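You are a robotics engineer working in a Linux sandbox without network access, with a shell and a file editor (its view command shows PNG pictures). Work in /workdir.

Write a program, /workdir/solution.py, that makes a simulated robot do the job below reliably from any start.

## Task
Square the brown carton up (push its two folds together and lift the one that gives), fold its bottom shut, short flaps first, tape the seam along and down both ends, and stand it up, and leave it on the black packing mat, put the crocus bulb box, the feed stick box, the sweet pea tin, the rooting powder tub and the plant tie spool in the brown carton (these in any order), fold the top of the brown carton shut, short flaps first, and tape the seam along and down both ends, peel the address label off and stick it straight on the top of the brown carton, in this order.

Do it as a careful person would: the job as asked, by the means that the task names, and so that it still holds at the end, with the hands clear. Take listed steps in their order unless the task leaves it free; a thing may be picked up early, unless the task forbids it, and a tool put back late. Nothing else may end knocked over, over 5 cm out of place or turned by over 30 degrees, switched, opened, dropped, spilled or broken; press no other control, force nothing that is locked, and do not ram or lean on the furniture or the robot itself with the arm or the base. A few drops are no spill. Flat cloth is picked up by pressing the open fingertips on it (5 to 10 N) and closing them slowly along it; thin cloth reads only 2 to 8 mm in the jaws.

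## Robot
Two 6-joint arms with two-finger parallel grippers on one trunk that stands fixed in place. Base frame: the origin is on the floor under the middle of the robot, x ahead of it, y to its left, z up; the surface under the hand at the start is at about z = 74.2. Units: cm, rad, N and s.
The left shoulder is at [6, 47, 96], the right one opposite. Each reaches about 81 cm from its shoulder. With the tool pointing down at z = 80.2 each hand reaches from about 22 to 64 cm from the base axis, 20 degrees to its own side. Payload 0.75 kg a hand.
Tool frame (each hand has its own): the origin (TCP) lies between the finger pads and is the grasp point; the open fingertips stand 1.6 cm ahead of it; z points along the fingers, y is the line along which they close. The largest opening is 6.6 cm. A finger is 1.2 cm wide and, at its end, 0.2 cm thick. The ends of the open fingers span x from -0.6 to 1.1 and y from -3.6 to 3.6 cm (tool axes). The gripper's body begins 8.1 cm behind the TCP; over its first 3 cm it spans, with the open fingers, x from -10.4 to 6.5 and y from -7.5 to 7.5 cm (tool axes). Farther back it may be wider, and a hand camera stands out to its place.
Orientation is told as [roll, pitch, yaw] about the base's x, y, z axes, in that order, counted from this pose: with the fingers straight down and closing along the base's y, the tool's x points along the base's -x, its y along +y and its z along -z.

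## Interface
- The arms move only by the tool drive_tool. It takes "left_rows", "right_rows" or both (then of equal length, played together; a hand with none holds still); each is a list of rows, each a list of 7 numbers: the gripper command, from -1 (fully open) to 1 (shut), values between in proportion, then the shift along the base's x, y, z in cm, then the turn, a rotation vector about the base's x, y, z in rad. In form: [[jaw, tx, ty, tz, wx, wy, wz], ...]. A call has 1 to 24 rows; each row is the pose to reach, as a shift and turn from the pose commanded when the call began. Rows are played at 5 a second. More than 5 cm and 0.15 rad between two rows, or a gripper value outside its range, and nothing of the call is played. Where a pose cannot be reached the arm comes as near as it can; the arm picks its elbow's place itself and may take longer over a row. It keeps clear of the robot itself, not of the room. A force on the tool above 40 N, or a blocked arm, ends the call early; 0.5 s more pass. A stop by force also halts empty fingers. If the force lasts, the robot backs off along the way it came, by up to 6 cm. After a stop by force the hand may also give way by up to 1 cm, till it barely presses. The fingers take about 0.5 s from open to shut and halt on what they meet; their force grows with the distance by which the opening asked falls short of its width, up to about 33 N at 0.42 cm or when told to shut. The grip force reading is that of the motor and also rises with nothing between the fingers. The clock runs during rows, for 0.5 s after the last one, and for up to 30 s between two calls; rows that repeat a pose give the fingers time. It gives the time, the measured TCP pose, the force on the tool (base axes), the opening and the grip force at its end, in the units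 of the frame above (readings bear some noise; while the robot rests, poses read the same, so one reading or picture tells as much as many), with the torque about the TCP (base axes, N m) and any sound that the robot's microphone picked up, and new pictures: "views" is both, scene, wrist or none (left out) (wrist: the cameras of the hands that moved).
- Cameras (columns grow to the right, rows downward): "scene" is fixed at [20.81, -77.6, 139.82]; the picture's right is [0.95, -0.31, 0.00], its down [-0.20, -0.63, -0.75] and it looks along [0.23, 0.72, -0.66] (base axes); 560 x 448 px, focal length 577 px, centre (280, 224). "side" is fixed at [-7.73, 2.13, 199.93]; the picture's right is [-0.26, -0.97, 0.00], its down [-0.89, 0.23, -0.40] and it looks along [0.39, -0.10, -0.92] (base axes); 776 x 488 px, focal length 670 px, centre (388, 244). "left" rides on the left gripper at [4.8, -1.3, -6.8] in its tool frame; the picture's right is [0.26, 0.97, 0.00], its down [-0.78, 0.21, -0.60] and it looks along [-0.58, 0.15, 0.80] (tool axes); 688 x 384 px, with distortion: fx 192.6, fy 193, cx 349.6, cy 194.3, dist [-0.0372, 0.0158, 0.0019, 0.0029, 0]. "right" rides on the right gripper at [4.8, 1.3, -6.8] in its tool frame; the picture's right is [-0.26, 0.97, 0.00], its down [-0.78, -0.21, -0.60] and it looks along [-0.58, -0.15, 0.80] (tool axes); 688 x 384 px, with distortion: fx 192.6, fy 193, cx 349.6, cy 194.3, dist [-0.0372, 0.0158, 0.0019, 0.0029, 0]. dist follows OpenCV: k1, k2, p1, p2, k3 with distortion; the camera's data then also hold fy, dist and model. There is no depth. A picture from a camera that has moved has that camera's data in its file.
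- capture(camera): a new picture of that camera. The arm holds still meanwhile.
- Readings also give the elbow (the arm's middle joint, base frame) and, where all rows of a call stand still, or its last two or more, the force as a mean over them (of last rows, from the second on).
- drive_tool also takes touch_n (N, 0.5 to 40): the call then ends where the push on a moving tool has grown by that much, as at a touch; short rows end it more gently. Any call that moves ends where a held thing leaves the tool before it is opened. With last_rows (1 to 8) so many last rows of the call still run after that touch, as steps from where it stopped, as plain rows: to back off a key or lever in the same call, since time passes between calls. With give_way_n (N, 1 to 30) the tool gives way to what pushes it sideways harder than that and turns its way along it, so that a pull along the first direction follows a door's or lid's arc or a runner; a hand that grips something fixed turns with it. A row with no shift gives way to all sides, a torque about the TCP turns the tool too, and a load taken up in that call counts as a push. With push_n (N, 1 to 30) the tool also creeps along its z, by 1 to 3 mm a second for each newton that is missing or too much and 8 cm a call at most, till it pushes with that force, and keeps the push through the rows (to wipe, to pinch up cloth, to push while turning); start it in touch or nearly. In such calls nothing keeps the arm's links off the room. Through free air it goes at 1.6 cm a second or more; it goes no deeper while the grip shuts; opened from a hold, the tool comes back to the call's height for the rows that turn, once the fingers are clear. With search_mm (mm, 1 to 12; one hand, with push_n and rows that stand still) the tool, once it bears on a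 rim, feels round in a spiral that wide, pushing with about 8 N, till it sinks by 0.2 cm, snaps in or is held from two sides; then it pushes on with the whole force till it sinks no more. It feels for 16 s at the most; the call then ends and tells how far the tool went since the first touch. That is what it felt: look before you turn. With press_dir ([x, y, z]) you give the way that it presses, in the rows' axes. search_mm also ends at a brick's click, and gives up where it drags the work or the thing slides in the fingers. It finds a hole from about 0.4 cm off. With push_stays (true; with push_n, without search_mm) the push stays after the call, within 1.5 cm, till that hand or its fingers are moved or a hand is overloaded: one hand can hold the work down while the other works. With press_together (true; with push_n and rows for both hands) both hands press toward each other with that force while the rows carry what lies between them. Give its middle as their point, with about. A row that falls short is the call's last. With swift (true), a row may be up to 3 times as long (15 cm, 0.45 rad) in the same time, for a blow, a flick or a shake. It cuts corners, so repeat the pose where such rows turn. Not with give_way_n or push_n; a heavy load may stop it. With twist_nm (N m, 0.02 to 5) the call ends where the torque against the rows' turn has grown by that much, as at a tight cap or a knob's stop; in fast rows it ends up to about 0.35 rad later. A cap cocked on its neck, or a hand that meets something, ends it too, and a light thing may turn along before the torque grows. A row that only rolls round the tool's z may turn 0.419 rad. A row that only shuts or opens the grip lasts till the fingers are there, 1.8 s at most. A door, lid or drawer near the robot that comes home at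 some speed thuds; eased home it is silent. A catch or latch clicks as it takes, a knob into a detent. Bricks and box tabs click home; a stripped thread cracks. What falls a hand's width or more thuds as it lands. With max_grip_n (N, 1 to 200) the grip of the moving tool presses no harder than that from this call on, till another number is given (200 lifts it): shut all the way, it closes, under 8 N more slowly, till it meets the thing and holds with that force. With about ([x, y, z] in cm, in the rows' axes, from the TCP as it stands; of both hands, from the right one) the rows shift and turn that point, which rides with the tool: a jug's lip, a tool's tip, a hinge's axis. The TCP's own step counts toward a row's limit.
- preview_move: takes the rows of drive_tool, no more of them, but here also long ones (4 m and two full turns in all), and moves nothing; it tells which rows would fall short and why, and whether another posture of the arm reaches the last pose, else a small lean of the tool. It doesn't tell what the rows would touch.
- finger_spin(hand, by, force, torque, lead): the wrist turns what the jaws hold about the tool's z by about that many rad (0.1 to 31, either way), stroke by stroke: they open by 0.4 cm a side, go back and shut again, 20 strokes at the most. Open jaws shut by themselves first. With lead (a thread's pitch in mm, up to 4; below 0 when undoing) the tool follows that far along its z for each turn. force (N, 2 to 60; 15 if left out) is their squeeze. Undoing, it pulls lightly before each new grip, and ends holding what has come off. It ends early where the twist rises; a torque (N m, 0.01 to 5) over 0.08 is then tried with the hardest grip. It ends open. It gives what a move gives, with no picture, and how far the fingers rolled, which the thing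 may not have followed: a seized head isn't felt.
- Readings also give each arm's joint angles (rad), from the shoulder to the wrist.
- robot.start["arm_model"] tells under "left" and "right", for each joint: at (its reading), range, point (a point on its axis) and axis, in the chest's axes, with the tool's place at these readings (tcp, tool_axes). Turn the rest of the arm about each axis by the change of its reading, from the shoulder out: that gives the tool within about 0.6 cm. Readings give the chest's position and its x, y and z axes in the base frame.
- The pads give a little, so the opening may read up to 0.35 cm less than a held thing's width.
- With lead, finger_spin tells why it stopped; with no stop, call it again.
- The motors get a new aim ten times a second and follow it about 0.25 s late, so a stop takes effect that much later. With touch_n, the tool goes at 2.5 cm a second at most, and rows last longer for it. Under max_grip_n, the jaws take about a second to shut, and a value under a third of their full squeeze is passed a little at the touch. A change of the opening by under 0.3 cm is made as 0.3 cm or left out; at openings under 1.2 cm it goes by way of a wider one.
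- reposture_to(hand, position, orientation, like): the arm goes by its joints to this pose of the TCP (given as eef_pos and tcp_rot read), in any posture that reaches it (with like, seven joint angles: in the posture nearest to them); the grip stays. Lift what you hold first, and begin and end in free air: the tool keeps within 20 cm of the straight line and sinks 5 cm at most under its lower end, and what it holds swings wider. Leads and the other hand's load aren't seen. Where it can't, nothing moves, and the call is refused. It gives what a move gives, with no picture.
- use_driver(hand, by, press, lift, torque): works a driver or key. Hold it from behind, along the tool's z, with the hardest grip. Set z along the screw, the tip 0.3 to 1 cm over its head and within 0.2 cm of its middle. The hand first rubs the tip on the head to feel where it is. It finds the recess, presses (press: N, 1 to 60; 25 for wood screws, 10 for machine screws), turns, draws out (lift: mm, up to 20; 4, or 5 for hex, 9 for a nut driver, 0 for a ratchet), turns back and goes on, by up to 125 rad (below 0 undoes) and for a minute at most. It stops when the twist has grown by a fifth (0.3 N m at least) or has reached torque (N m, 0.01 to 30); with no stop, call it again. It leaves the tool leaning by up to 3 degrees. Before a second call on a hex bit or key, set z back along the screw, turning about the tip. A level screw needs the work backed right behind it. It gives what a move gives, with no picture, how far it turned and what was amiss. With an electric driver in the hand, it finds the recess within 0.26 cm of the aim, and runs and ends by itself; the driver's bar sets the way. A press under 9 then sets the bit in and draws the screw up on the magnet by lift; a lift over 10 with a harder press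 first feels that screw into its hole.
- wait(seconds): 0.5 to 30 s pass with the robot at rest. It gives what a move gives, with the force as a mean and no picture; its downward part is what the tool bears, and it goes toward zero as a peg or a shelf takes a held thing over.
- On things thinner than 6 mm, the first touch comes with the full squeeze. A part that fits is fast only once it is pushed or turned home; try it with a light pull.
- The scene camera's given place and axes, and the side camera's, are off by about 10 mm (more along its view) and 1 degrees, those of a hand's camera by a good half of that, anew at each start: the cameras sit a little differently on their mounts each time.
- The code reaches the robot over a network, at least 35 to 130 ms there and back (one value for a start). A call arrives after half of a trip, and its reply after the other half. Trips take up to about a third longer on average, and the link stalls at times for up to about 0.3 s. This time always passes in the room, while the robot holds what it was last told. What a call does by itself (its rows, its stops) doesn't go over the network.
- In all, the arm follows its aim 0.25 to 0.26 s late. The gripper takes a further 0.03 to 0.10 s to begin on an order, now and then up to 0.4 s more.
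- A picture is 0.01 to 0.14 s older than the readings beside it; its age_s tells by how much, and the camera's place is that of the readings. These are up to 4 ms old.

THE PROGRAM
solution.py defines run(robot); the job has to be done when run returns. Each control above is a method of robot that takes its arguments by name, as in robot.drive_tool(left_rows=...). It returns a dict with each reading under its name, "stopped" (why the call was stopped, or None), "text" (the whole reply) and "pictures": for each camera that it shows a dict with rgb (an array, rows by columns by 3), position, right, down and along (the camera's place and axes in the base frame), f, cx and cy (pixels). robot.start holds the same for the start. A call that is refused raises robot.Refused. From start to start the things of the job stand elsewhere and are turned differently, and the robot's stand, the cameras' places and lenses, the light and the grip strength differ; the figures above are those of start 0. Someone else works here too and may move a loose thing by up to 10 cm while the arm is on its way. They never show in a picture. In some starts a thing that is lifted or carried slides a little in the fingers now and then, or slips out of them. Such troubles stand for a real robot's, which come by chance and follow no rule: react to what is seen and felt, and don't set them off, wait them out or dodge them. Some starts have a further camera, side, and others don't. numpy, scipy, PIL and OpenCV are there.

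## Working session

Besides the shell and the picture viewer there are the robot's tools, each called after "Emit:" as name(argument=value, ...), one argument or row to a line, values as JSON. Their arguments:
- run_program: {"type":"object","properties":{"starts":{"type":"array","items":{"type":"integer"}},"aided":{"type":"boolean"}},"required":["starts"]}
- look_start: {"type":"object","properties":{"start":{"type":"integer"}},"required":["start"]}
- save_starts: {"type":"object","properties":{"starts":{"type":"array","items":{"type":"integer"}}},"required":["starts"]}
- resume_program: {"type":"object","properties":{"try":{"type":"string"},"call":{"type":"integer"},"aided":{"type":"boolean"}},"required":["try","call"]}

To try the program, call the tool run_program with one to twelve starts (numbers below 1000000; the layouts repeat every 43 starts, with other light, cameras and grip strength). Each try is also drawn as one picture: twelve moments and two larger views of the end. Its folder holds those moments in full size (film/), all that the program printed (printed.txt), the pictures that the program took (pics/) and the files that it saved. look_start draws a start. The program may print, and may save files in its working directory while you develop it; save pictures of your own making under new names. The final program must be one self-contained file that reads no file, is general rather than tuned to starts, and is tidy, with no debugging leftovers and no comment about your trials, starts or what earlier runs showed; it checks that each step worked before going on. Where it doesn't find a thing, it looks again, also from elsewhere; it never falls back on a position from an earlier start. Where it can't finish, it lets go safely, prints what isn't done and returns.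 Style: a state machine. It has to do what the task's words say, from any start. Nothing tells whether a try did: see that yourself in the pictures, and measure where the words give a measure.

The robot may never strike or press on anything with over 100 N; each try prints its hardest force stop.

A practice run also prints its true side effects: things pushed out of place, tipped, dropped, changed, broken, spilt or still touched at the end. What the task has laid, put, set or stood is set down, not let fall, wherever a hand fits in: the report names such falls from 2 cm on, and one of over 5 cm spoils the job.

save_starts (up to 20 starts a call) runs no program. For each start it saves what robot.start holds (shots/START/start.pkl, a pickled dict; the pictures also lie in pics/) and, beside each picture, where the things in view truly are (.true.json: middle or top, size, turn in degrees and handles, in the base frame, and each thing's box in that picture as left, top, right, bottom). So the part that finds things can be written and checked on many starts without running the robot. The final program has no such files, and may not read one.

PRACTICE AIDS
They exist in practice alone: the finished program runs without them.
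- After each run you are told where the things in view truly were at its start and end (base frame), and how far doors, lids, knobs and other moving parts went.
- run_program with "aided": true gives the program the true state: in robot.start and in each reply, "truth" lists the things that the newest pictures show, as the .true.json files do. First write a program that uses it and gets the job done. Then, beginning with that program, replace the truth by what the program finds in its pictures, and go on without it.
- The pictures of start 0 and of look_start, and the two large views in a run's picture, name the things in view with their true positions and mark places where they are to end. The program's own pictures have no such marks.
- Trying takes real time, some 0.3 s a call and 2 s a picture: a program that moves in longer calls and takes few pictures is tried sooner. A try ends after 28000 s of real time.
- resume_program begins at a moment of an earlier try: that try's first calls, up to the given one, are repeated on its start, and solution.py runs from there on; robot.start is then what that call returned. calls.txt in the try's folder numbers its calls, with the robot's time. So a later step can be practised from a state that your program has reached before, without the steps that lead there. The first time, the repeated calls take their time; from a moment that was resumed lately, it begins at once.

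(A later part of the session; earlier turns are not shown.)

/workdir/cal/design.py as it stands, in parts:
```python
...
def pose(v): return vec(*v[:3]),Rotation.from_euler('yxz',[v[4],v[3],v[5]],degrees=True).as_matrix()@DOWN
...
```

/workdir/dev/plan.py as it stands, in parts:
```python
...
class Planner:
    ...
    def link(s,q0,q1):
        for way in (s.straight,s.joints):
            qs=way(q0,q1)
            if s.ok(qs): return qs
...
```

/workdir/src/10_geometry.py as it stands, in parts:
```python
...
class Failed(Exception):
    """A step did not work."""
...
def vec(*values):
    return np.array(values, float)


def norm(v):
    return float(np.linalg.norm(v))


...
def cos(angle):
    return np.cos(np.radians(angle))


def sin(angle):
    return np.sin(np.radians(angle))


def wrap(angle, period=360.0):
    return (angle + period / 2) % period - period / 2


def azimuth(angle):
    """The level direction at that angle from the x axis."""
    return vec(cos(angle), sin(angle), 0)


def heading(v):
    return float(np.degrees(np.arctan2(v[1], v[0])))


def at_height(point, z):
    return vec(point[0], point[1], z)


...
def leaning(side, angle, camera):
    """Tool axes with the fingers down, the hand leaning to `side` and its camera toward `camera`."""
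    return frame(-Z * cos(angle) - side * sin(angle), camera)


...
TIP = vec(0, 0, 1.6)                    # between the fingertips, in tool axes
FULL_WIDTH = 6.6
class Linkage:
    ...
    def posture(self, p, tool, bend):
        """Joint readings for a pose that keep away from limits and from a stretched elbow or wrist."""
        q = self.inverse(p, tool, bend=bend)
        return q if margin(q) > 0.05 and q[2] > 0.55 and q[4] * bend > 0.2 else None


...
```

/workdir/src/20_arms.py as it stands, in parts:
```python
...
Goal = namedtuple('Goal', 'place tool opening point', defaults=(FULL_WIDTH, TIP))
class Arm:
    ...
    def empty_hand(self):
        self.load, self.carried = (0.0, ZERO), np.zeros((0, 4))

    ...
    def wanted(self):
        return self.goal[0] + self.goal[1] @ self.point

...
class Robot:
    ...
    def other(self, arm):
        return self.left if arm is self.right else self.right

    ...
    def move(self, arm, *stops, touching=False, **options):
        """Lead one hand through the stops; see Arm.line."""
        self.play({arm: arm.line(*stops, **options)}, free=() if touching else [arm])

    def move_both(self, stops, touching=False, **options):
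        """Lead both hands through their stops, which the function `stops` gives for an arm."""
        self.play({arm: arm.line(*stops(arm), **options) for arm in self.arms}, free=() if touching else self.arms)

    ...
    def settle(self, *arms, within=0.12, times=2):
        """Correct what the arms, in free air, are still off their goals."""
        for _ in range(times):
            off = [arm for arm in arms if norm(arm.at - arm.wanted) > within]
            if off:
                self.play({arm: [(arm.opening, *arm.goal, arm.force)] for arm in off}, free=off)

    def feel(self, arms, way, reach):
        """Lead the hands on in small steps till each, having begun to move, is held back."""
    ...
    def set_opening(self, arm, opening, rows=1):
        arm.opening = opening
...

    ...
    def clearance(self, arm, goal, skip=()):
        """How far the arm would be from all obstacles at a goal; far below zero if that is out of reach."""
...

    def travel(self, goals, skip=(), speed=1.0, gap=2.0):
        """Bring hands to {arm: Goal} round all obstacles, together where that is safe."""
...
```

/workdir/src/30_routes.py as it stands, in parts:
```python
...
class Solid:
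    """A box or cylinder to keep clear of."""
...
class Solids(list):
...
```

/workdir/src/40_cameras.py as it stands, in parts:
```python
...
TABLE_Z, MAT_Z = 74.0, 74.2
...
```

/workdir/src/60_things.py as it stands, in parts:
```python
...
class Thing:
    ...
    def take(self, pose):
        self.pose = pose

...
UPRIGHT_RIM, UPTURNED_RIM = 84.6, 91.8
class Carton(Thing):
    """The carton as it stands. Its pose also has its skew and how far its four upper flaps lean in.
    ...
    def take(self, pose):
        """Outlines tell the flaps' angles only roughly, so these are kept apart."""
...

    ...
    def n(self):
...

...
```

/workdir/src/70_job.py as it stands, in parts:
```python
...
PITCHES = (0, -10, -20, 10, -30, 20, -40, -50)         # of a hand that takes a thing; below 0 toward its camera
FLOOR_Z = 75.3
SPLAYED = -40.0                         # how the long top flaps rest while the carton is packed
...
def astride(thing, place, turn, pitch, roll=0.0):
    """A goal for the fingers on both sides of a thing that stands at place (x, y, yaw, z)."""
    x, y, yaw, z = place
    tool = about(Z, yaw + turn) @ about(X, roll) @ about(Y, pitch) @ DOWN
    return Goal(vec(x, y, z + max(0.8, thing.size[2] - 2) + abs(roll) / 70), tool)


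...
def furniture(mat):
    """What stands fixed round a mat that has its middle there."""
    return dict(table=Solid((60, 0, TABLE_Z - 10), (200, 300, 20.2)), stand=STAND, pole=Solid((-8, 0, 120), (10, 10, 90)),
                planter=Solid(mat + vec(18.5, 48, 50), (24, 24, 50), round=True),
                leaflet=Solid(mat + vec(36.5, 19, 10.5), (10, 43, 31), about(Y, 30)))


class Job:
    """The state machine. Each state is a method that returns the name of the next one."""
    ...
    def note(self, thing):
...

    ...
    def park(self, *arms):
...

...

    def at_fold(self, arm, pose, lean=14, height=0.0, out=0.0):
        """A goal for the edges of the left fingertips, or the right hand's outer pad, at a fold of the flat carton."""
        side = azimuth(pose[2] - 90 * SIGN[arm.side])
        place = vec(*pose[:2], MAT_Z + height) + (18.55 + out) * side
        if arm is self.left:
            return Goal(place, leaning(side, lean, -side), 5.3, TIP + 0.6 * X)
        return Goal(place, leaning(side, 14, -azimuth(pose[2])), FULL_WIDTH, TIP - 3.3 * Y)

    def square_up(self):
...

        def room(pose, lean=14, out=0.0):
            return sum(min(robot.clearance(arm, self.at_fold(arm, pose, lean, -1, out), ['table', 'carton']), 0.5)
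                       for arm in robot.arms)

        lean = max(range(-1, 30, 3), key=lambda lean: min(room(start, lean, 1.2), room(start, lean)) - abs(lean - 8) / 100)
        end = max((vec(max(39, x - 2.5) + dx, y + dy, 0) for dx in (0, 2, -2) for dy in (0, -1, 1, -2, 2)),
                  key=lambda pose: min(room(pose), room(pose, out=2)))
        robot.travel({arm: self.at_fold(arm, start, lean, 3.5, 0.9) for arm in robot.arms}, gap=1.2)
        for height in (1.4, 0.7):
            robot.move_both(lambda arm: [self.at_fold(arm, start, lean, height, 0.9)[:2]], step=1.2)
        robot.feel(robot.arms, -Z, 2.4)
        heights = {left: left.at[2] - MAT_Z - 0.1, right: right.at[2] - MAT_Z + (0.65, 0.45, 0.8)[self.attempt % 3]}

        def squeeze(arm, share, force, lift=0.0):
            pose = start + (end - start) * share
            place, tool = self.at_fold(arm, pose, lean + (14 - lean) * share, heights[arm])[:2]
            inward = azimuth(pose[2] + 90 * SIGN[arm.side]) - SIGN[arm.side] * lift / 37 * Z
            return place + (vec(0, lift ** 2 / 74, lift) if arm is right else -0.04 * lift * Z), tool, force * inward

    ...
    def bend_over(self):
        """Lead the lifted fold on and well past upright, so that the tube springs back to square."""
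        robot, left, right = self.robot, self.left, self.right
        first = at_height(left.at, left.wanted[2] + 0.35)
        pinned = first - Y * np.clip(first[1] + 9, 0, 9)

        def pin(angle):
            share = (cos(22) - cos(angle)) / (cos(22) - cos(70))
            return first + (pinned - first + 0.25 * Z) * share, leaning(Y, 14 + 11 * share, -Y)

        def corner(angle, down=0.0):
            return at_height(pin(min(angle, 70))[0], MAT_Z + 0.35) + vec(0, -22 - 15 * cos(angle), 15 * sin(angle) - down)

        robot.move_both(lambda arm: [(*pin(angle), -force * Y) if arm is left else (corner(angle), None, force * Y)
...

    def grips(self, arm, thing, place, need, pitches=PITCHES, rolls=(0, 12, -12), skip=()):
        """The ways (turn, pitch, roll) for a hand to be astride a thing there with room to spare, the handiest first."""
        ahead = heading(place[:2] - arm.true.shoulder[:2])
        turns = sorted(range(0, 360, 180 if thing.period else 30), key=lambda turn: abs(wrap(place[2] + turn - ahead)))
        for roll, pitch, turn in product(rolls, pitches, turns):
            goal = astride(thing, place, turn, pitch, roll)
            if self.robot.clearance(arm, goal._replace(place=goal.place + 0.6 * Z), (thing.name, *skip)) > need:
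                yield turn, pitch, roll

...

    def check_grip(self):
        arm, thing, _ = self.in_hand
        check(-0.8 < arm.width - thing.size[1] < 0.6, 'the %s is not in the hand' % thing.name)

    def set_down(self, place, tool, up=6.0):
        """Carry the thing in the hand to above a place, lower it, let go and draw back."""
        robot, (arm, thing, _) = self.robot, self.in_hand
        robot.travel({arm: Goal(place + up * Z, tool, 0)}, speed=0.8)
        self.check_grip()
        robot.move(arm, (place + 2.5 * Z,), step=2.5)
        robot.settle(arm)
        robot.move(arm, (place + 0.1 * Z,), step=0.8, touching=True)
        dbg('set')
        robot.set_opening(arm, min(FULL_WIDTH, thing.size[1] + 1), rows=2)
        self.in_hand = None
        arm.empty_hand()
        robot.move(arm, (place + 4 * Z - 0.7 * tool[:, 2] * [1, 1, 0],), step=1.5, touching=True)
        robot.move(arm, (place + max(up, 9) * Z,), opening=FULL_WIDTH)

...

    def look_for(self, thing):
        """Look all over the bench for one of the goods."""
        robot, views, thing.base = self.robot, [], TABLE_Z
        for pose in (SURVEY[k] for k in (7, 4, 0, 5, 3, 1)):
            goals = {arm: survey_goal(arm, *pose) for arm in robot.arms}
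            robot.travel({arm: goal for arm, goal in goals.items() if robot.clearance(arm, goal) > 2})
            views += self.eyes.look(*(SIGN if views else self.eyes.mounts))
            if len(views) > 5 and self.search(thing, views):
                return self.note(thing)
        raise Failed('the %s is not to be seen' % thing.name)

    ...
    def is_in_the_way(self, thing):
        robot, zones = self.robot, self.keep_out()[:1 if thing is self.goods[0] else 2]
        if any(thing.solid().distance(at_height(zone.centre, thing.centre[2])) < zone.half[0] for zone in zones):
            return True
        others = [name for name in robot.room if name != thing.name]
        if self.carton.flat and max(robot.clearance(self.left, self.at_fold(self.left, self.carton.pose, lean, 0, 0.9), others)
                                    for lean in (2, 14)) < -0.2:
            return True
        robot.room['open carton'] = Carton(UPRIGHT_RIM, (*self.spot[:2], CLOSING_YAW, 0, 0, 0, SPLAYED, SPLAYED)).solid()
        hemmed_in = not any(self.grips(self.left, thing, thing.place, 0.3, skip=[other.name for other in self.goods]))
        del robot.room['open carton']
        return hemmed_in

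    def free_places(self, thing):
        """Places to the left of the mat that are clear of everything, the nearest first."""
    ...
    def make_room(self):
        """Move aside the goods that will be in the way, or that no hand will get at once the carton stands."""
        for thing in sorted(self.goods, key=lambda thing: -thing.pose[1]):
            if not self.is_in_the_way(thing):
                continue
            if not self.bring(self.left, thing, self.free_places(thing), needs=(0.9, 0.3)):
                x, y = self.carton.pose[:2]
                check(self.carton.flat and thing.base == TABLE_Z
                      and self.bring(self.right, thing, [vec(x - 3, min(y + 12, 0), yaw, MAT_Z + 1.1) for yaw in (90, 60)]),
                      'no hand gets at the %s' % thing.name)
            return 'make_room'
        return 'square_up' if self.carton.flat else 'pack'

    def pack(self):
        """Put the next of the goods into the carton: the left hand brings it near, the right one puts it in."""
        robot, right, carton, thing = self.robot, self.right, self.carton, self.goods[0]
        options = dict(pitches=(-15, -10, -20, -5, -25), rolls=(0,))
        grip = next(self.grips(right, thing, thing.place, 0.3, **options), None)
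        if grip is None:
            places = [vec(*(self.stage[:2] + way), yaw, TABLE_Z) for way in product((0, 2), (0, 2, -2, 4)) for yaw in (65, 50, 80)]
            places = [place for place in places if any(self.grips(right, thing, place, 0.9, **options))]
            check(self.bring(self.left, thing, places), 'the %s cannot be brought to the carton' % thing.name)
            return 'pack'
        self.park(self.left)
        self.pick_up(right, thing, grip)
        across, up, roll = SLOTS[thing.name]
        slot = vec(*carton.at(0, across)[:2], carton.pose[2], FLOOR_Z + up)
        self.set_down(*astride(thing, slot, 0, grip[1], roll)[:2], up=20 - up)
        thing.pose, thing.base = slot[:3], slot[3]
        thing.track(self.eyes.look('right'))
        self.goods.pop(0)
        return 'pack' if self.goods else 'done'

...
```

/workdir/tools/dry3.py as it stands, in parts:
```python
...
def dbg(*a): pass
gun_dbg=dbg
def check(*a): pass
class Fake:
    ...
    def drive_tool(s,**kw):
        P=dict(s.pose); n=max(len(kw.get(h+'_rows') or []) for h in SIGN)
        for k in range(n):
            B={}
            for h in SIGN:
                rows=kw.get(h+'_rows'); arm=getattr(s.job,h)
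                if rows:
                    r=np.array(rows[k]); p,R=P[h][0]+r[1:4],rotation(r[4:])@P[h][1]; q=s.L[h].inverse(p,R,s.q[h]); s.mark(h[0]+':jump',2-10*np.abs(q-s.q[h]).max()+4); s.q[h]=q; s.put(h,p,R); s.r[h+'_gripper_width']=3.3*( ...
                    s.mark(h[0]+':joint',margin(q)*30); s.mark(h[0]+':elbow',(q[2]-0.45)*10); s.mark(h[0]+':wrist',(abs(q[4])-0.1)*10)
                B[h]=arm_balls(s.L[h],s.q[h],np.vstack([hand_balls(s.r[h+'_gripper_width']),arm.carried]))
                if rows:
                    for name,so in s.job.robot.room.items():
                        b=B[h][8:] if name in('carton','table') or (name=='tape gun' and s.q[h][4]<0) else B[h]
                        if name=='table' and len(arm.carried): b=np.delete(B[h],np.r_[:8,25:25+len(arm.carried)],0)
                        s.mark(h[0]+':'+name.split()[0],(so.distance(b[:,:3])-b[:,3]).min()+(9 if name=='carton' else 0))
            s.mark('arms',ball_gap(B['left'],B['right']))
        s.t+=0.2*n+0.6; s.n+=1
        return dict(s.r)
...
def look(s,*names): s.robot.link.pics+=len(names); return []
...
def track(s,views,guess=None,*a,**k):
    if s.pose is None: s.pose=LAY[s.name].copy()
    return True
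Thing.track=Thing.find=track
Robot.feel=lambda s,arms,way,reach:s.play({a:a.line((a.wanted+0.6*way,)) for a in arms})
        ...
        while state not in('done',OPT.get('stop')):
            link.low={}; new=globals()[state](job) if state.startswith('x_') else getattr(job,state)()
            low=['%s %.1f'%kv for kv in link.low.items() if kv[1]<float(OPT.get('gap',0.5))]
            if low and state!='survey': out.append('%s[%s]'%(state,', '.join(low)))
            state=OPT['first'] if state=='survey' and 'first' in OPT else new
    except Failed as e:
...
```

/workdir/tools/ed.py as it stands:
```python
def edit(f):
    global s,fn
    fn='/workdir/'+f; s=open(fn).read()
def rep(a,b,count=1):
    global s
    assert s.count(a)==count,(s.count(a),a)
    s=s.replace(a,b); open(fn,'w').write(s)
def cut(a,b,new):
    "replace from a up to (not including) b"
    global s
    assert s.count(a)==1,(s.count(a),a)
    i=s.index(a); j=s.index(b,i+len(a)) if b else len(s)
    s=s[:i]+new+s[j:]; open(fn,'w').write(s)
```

```bash
cd /workdir; cat > tmp/e.py <<'E'
import sys; sys.path.insert(0,'tools')
from ed import *
edit('tools/dry3.py')
rep("def check(*a): pass","""def check(c,m):
    if not c and ('no hand' in m or 'cannot' in m): raise Failed(m)
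_pick=Job.pick_up
def pick(s,arm,thing,grip): s.robot.link.handling=thing.name; out.append('%s:%s%s'%(arm.side[0],thing.name.split()[-2][:4],list(grip[1:]))) if 'moves' in OPT else 0; _pick(s,arm,thing,grip)
Job.pick_up=pick""")
rep("    return True\nThing.track","    s.take(s.pose.copy()); return True\nThing.track")
rep("                        b=B[h][8:]","                        if name==getattr(s,'handling',0) and state in('pack','make_room'): continue\n                        b=B[h][8:]")
rep("link.low={}; new=","link.low={}; assert link.n<3000; new=")
E
python3 tmp/e.py; time python3 tools/dry3.py gap=-0.1 moves=1 | sed 's/\[0, 0\]//g; s/, 0\]/]/g' | cut -c1-330
```

```text
0 l:bulb r:tie l:tie[-20] seal[l:planter -0.7] l:stic r:stic[-15] l:bulb r:bulb[-15] l:pea[-20] pack[l:planter -2.8] r:pea[-15] l:powd[-20] pack[l:planter -0.7] r:powd[-15] l:tie r:tie[-15] 
1 l:stic r:stic[-20] l:bulb r:bulb[-20] l:pea pack[l:planter -0.1] r:pea[-20] l:powd[-20] r:powd[-20] l:tie pack[l:planter -2.4] r:tie[-20] 
2 l:pea l:bulb r:tie[-20] l:tie[-10] make_room[l:planter -1.4] square_up[l:planter -1.5, r:tape -2.3] l:stic[-40] pack[l:planter -3.4] r:stic[-20] l:bulb r:bulb[-20] l:pea r:pea[-20] l:powd[-50, -12] FAIL pack the left arm cannot reach [55.  2. 86.] [531, 465, 422] 
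3 l:bulb r:tie[-10] l:tie l:stic r:stic[-15] l:bulb r:bulb[-15] l:pea[-10] pack[l:planter -2.7] r:pea[-15] l:powd[-20] r:powd[-15] l:tie r:tie[-15] 
4 l:bulb r:tie[-10] l:tie[-10] square_up[r:tape -0.9] l:stic pack[l:planter -2.5] r:stic[-15] l:bulb r:bulb[-15] l:pea r:pea[-15] l:powd[-30] r:powd[-15] l:tie[-10] pack[l:planter -2.0] r:tie[-15] 
5 l:bulb r:pea[-20] l:pea make_room[l:planter -0.3] square_up[l:planter -0.1] l:stic r:stic[-15] l:bulb r:bulb[-15] l:pea pack[l:planter -3.5] r:pea[-15] l:powd[-10] r:powd[-15] l:tie[-30] r:tie[-15] 
6 l:bulb l:stic l:tie[-10] make_room[l:planter -2.4] square_up[l:planter -2.3] seal[l:planter -0.7] l:stic pack[l:planter -0.7] r:stic[-15] l:bulb r:bulb[-15] l:pea[0, 12] r:pea[-15] l:powd[-30] r:powd[-15] l:tie[-10] pack[l:planter -5.9] r:tie[-15] 
7 l:bulb l:pea r:tie[-20] l:tie[-10] make_room[l:planter -2.4] square_up[l:planter -2.2] l:stic r:stic[-20] l:bulb r:bulb[-20] l:pea r:pea[-20] l:powd[-20] pack[l:planter -1.8] r:powd[-20] l:tie[-10] pack[l:planter -2.0] r:tie[-20] 
8 l:bulb l:stic r:stic[-20] l:bulb r:bulb[-20] l:pea[-40, 12] pack[l:planter -0.9, l:rooting -0.4] r:pea[-20] l:powd[-10] r:powd[-20] l:tie[-10] pack[l:planter -3.1] r:tie[-20] 
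9 l:stic pack[l:planter -0.9] r:stic[-20] l:bulb r:bulb[-20] l:pea pack[l:planter -1.0] r:pea[-20] l:powd[-20] pack[l:planter -1.5] r:powd[-20] l:tie[-30] r:tie[-20] 
10 l:bulb l:stic pack[l:planter -1.2] r:stic[-15] l:bulb r:bulb[-15] l:pea FAIL pack the left arm cannot reach [49.  8. 88.] [531, 465, 422] 
11 l:stic r:stic[-15] l:bulb r:bulb[-15] l:pea[-20] pack[l:planter -4.5] r:pea[-15] l:powd r:powd[-15] l:tie[-10] r:tie[-15] 
12 l:bulb r:tie[-30] l:tie[-20] l:stic r:stic[-20] l:bulb r:bulb[-20] l:pea[-50] FAIL pack the left arm cannot reach [45. 11. 85.] [531, 465, 422] 
13 square_up[r:tape -1.0] l:stic pack[l:planter -3.2] r:stic[-20] l:bulb r:bulb[-20] l:pea r:pea[-20] l:powd[-10] pack[l:planter -1.2] r:powd[-20] l:tie[-20] r:tie[-20] 
14 l:bulb r:powd[-30] l:powd[-10] make_room[l:planter -2.4] square_up[l:planter -2.8] l:stic r:stic[-20] l:bulb r:bulb[-20] l:pea[-20, 12] pack[l:planter -0.8] r:pea[-20] l:powd[-10] pack[l:planter -3.3] r:powd[-20] l:tie[-20] pack[l:planter -1.7] r:tie[-20] 
15 l:bulb square_up[l:plant -1.0] l:stic r:stic[-20] l:bulb r:bulb[-20] l:pea pack[l:planter -0.2] r:pea[-20] l:powd[-30] r:powd[-20] l:tie r:tie[-20] 
16 l:bulb r:tie[-40] l:tie l:stic r:stic[-20] l:bulb r:bulb[-20] l:pea pack[l:planter -1.0] r:pea[-20] l:powd[-20] r:powd[-20] l:tie r:tie[-20] 
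17 l:bulb l:stic[-20] pack[l:planter -1.1] r:stic[-15] l:bulb r:bulb[-15] l:pea[20, 12] r:pea[-15] l:powd r:powd[-15] l:tie FAIL pack the left arm cannot reach [48.  6. 90.] [531, 465, 422] 
18 l:bulb l:pea r:tie[-30] l:tie[-20] make_room[l:planter -3.2] square_up[l:planter -3.3] l:stic pack[l:planter -0.6] r:stic[-20] l:bulb r:bulb[-20] l:pea r:pea[-20] l:powd[-30] pack[l:planter -0.6] r:powd[-20] l:tie[-20] pack[l:planter -5.7] r:tie[-20] 
19 l:bulb make_room[l:planter -1.0] r:powd[-10] make_room[l:planter -0.4] l:powd[-20] seal[l:planter -0.7] l:stic pack[l:planter -2.9] r:stic[-15] l:bulb pack[l:planter -1.8] r:bulb[-15] l:pea[10, 12] r:pea[-15] l:powd r:powd[-15] l:tie[-20] r:tie[-15] 
20 l:bulb r:tie[-30] l:tie[-20] make_room[l:planter -1.3] square_up[l:planter -0.8, r:tape -0.9] l:stic r:stic[-20] l:bulb r:bulb[-20] l:pea FAIL pack the left arm cannot reach [53. 11. 88.] [531, 465, 422] 
21 l:stic r:stic[-15] l:bulb r:bulb[-15] l:pea r:pea[-15] l:powd[-20] pack[l:planter -2.6] r:powd[-15] l:tie[-20] r:tie[-15] 
22 l:bulb l:stic r:stic[-15] l:bulb r:bulb[-15] l:pea pack[l:planter -1.9] r:pea[-15] l:powd[-10] pack[l:planter -1.8] r:powd[-15] l:tie[-30] pack[l:planter -1.0] r:tie[-15] 
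23 l:bulb l:stic r:stic[-15] l:bulb r:bulb[-15] l:pea FAIL pack the left arm cannot reach [57. 17. 88.] [531, 465, 422] 
24 l:stic r:stic[-15] l:bulb pack[l:planter -0.9] r:bulb[-15] l:pea r:pea[-15] l:powd FAIL pack the left arm cannot reach [55. 15. 90.] [531, 465, 422] 
26 l:stic r:stic[-15] l:bulb r:bulb[-15] l:pea r:pea[-15] l:powd pack[l:planter -1.5] r:powd[-15] l:tie[-10] r:tie[-15] 
27 l:bulb r:tie[-40] FAIL make_room the right arm cannot reach [ 37. -11.  85.] [518, 466, 447] 
28 l:bulb l:stic r:tie[-20] l:tie[-10] make_room[l:planter -1.4] square_up[l:planter -1.4] l:stic pack[l:planter -1.1] r:stic[-20] l:bulb r:bulb[-20] l:pea[-50] pack[l:planter -3.1] r:pea[-20] l:powd[-30] r:powd[-20] l:tie pack[l:planter -3.7] r:tie[-20] 
29 l:bulb make_room[l:planter -0.5] r:tie[-10] FAIL make_room the right arm cannot reach [55. -9. 89.] [518, 465, 422] 
30 l:bulb r:tie[-30] l:tie l:stic pack[l:planter -3.3] r:stic[-20] l:bulb r:bulb[-20] l:pea[-10] r:pea[-20] l:powd r:powd[-20] l:tie r:tie[-20] 
31 FAIL make_room no hand gets at the feed stick box [517] 
32 l:bulb l:stic r:stic[-20] l:bulb r:bulb[-20] l:pea FAIL pack the left arm cannot reach [58. 20. 88.] [531, 465, 422] 
33 l:tie[-40] make_room[l:planter -2.8] square_up[l:planter -2.2, r:tape -1.0] l:stic r:stic[-15] l:bulb r:bulb[-15] l:pea r:pea[-15] l:powd[-20] r:powd[-15] l:tie[-20] pack[l:planter -4.2] r:tie[-15] 
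34 r:powd[-30] l:powd l:stic[0, 12] r:stic[-15] l:bulb r:bulb[-15] l:pea[-10] pack[l:planter -1.2] r:pea[-15] l:powd r:powd[-15] l:tie[-20] r:tie[-15] 
35 l:bulb l:powd make_room[l:planter -1.2] square_up[l:planter -0.2] l:stic r:stic[-15] l:bulb r:bulb[-15] l:pea[-20] pack[l:planter -0.4] r:pea[-15] l:powd pack[l:planter -3.7] r:powd[-15] l:tie[-10] r:tie[-15] 
36 l:bulb r:tie[-40] l:tie make_room[l:planter -1.2] r:powd[-20] make_room[l:planter -0.6] l:powd l:stic[-10] pack[l:planter -3.1] r:stic[-20] l:bulb r:bulb[-20] l:pea r:pea[-20] l:powd r:powd[-20] l:tie pack[l:planter -3.4] r:tie[-20] 
37 r:tie[-10] l:tie[-10] l:stic r:stic[-15] l:bulb pack[l:planter -1.6] r:bulb[-15] l:pea[-20] pack[l:planter -3.9] r:pea[-15] l:powd r:powd[-15] l:tie r:tie[-15] 
38 r:pea[-30, -12] l:pea l:stic pack[l:planter -0.6] r:stic[-15] l:bulb r:bulb[-15] l:pea r:pea[-15] l:powd[-20] pack[l:planter -3.8] r:powd[-15] l:tie[-10] r:tie[-15] 
39 l:bulb r:tie[-10] l:tie make_room[l:planter -1.2] square_up[l:planter -1.2] l:stic r:stic[-15] l:bulb r:bulb[-15] l:pea r:pea[-15] l:powd[-10] pack[l:planter -1.5] r:powd[-15] l:tie pack[l:planter -4.0] r:tie[-15] 
real	4m49.611s
user	4m48.786s
sys	0m0.153s
```

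```bash
cd /workdir; cat > tmp/e.py <<'E'
import sys; sys.path.insert(0,'tools')
from ed import *
edit('src/70_job.py')
cut("    def grips(self, arm, thing, place, need,","    def check_grip(self):",'''    def grips(self, arm, thing, place, need, pitches=PITCHES, skews=(0, 20, -20), skip=()):
        """The ways (turn, pitch) for a hand to come down astride a thing there with room to spare, handiest first."""
        ahead = heading(place[:2] - arm.true.shoulder[:2])
        turns = sorted(range(0, 360, 180 if thing.period else 30), key=lambda turn: abs(wrap(place[2] + turn - ahead)))
        for skew, pitch, turn in product(skews if thing.period and thing.size[1] < 5.3 else (0,), pitches, turns):
            tip, tool = astride(thing, place, turn + skew, pitch)[:2]
            if all(self.robot.clearance(arm, Goal(tip + up * Z, tool), (thing.name, *skip)) > need for up in (0.6, HOVER)):
                yield turn + skew, pitch

    def plan(self, arm, thing, places):
        """A grip on the thing, and the first of the places where it can be set down with that grip; or None."""
        for need in (0.9, 0.2):
            tried = set()
            for turn, pitch in self.grips(arm, thing, thing.place, need):
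                for place in () if pitch in tried else places:
                    for release in self.grips(arm, thing, place, need, (pitch,), (0,)):
                        return (turn, pitch), place, release
                tried.add(pitch)

    def pick_up(self, arm, thing, grip):
        """Look at the thing from just above, take it and lift it."""
        robot, before = self.robot, thing.pose
        tip, tool = astride(thing, thing.place, *grip)[:2]
        robot.travel({arm: Goal(tip + HOVER * Z, tool)})
        if not thing.track(self.eyes.look(arm.side)) or norm((thing.pose - before) * [1, 1, 0.1]) > 2.5:
            self.look_for(thing)
            raise Failed('the %s is not where it was' % thing.name)
        tip, tool = astride(thing, thing.place, *grip)[:2]
        robot.move(arm, (tip + 3 * Z, tool))
        robot.settle(arm)
        robot.move(arm, (tip,), step=1, touching=True)
        dbg('astride')
        robot.set_opening(arm, 0, rows=2)
        self.in_hand = arm, thing, (tip, tool)
        self.check_grip()
        del robot.room[thing.name]
        ends = np.outer([-1, 0, 1], np.cross(tool[:, 1], Z)) * (thing.size[0] - thing.size[1]) / 2
        arm.carried = np.c_[(thing.centre + ends - tip) @ tool + TIP, np.full(3, thing.size[1] / 2 + 0.2)]
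        robot.move(arm, (tip + HOVER * Z,), step=2)
        dbg('lifted')

''')
cut("    def set_down(self, place, tool, up=6.0):","    def look_for(self, thing):",'''    def set_down(self, tip, tool, up=HOVER):
        """Carry the thing in the hand to above its place, lower it, let go and draw back."""
        robot, (arm, thing, _) = self.robot, self.in_hand
        robot.travel({arm: Goal(tip + up * Z, tool, 0)}, speed=0.8)
        self.check_grip()
        robot.move(arm, (tip + 2.5 * Z,), step=2.5)
        robot.settle(arm)
        robot.move(arm, (tip + 0.1 * Z,), step=0.8, touching=True)
        dbg('set')
        robot.set_opening(arm, min(FULL_WIDTH, thing.size[1] + 1), rows=2)
        self.in_hand = None
        arm.empty_hand()
        robot.move(arm, (tip + 3 * Z - 1.5 * tool[:, 1] * tool[2, 1],), step=1.5, touching=True)
        robot.move(arm, (tip + up * Z,), opening=FULL_WIDTH)

    def bring(self, arm, thing, places):
        """Move a thing to the first of the places that will do. False if the arm has no way to."""
        plan = self.plan(arm, thing, places)
        if plan:
            grip, place, release = plan
            self.park(self.robot.other(arm))
            self.pick_up(arm, thing, grip)
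            self.set_down(*astride(thing, place, *release)[:2])
            thing.pose, thing.base = place[:3], place[3]
            self.note(thing)
        return bool(plan)

''')
rep("self.free_places(thing), needs=(0.9, 0.3))","self.free_places(thing))")
rep("rolls=(0,))\n        grip = next","skews=(0,))\n        grip = next")
rep("z + max(0.8, thing.size[2] - 2) + abs(roll) / 70)","z + max(0.8, thing.size[2] - 2) + thing.size[1] / 2 * abs(sin(roll)))")
rep("FLOOR_Z = 75.3","HOVER, FLOOR_Z = 5.0, 75.3")
rep("planter=Solid(mat + vec(18.5, 48, 50), (24, 24, 50), round=True),","""planter=Solids(Solid(mat + vec(18.5, 48, 25 + up + 25), (width, width, 50), round=True)
                               for up, width in ((0, 19), (5, 21.5), (10, 24))),""")
rep("""        return Goal(place, leaning(side, 14, -azimuth(pose[2])), FULL_WIDTH, TIP - 3.3 * Y)
""","""        return Goal(place + along * azimuth(pose[2]), leaning(side, 14, -azimuth(pose[2])), FULL_WIDTH, TIP - 3.3 * Y)
""")
rep("def at_fold(self, arm, pose, lean=14, height=0.0, out=0.0):","def at_fold(self, arm, pose, height=0.0, out=0.0, lean=14.0, along=0.0):")
cut("        def room(pose, lean=14, out=0.0):","        robot.feel(robot.arms, -Z, 2.4)","""        def room(pose, outs, *posture):
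            return min(sum(min(robot.clearance(arm, self.at_fold(arm, pose, -0.5, out, *posture), ['table', 'carton']), 0.5)
                           for arm in robot.arms) for out in outs)

        lean, along = max(product(range(-1, 30, 3), (0, -2.4, 2.4)),
                          key=lambda posture: room(start, (0, 1.2), *posture) - abs(posture[0] - 8) / 100)
        end = max((vec(max(39, x - 2.5) + dx, y + dy, 0) for dx in (0, 2, -2) for dy in (0, -1, 1, -2, 2)),
                  key=lambda pose: room(pose, (0, 2), 14, along))
        robot.travel({arm: self.at_fold(arm, start, 3.5, 0.9, lean, along) for arm in robot.arms}, gap=1.2)
        for height in (1.4, 0.7):
            robot.move_both(lambda arm: [self.at_fold(arm, start, height, 0.9, lean, along)[:2]], step=1.2)
""")
rep("self.at_fold(arm, pose, lean + (14 - lean) * share, heights[arm])","self.at_fold(arm, pose, heights[arm], 0, lean + (14 - lean) * share, along)")
rep("self.at_fold(self.left, self.carton.pose, lean, 0, 0.9)","self.at_fold(self.left, self.carton.pose, 0, 0.9, lean)")
rep("""        pinned = first - Y * np.clip(first[1] + 9, 0, 9)
""","""        pinned, x = first - Y * np.clip(first[1] + 9, 0, 9), right.wanted[0]
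""")
rep("return at_height(pin(min(angle, 70))[0], MAT_Z + 0.35) + vec(0, -22 - 15 * cos(angle), 15 * sin(angle) - down)","return vec(x, pin(min(angle, 70))[0][1] - 22 - 15 * cos(angle), MAT_Z + 0.35 + 15 * sin(angle) - down)")
edit('tools/dry3.py')
rep("            state=OPT['first'] if","""            if new=='square_up' and 'goods' in OPT: job.carton=Carton(UPRIGHT_RIM,(*job.spot[:2],-45,0,0,0,SPLAYED,SPLAYED)); job.note(job.carton); job.park(job.left,job.right); new='pack'
            state=OPT['first'] if""")
E
python3 tmp/e.py; cat > dry <<'E'
#!/bin/bash
cd /workdir; export OMP_NUM_THREADS=1 OPENBLAS_NUM_THREADS=1
python3 tools/dry3.py $(seq 0 19) "$@" > tmp/d1.txt 2>&1 &
python3 tools/dry3.py $(seq 20 24) $(seq 26 39) "$@" > tmp/d2.txt 2>&1; wait
cat tmp/d1.txt tmp/d2.txt | sed 's/ t[0-9]* n[0-9]* p[0-9]*$//' | awk 'NF>1'
E
chmod +x dry; time ./dry gap=-0.1 goods=1 | cut -c1-250
```

```text
6 FAIL make_room no hand gets at the sweet pea tin [519]
8 pack[l:rooting -0.3]
31 FAIL make_room no hand gets at the feed stick box [519]
real	3m13.180s
user	5m56.839s
sys	0m0.249s
```

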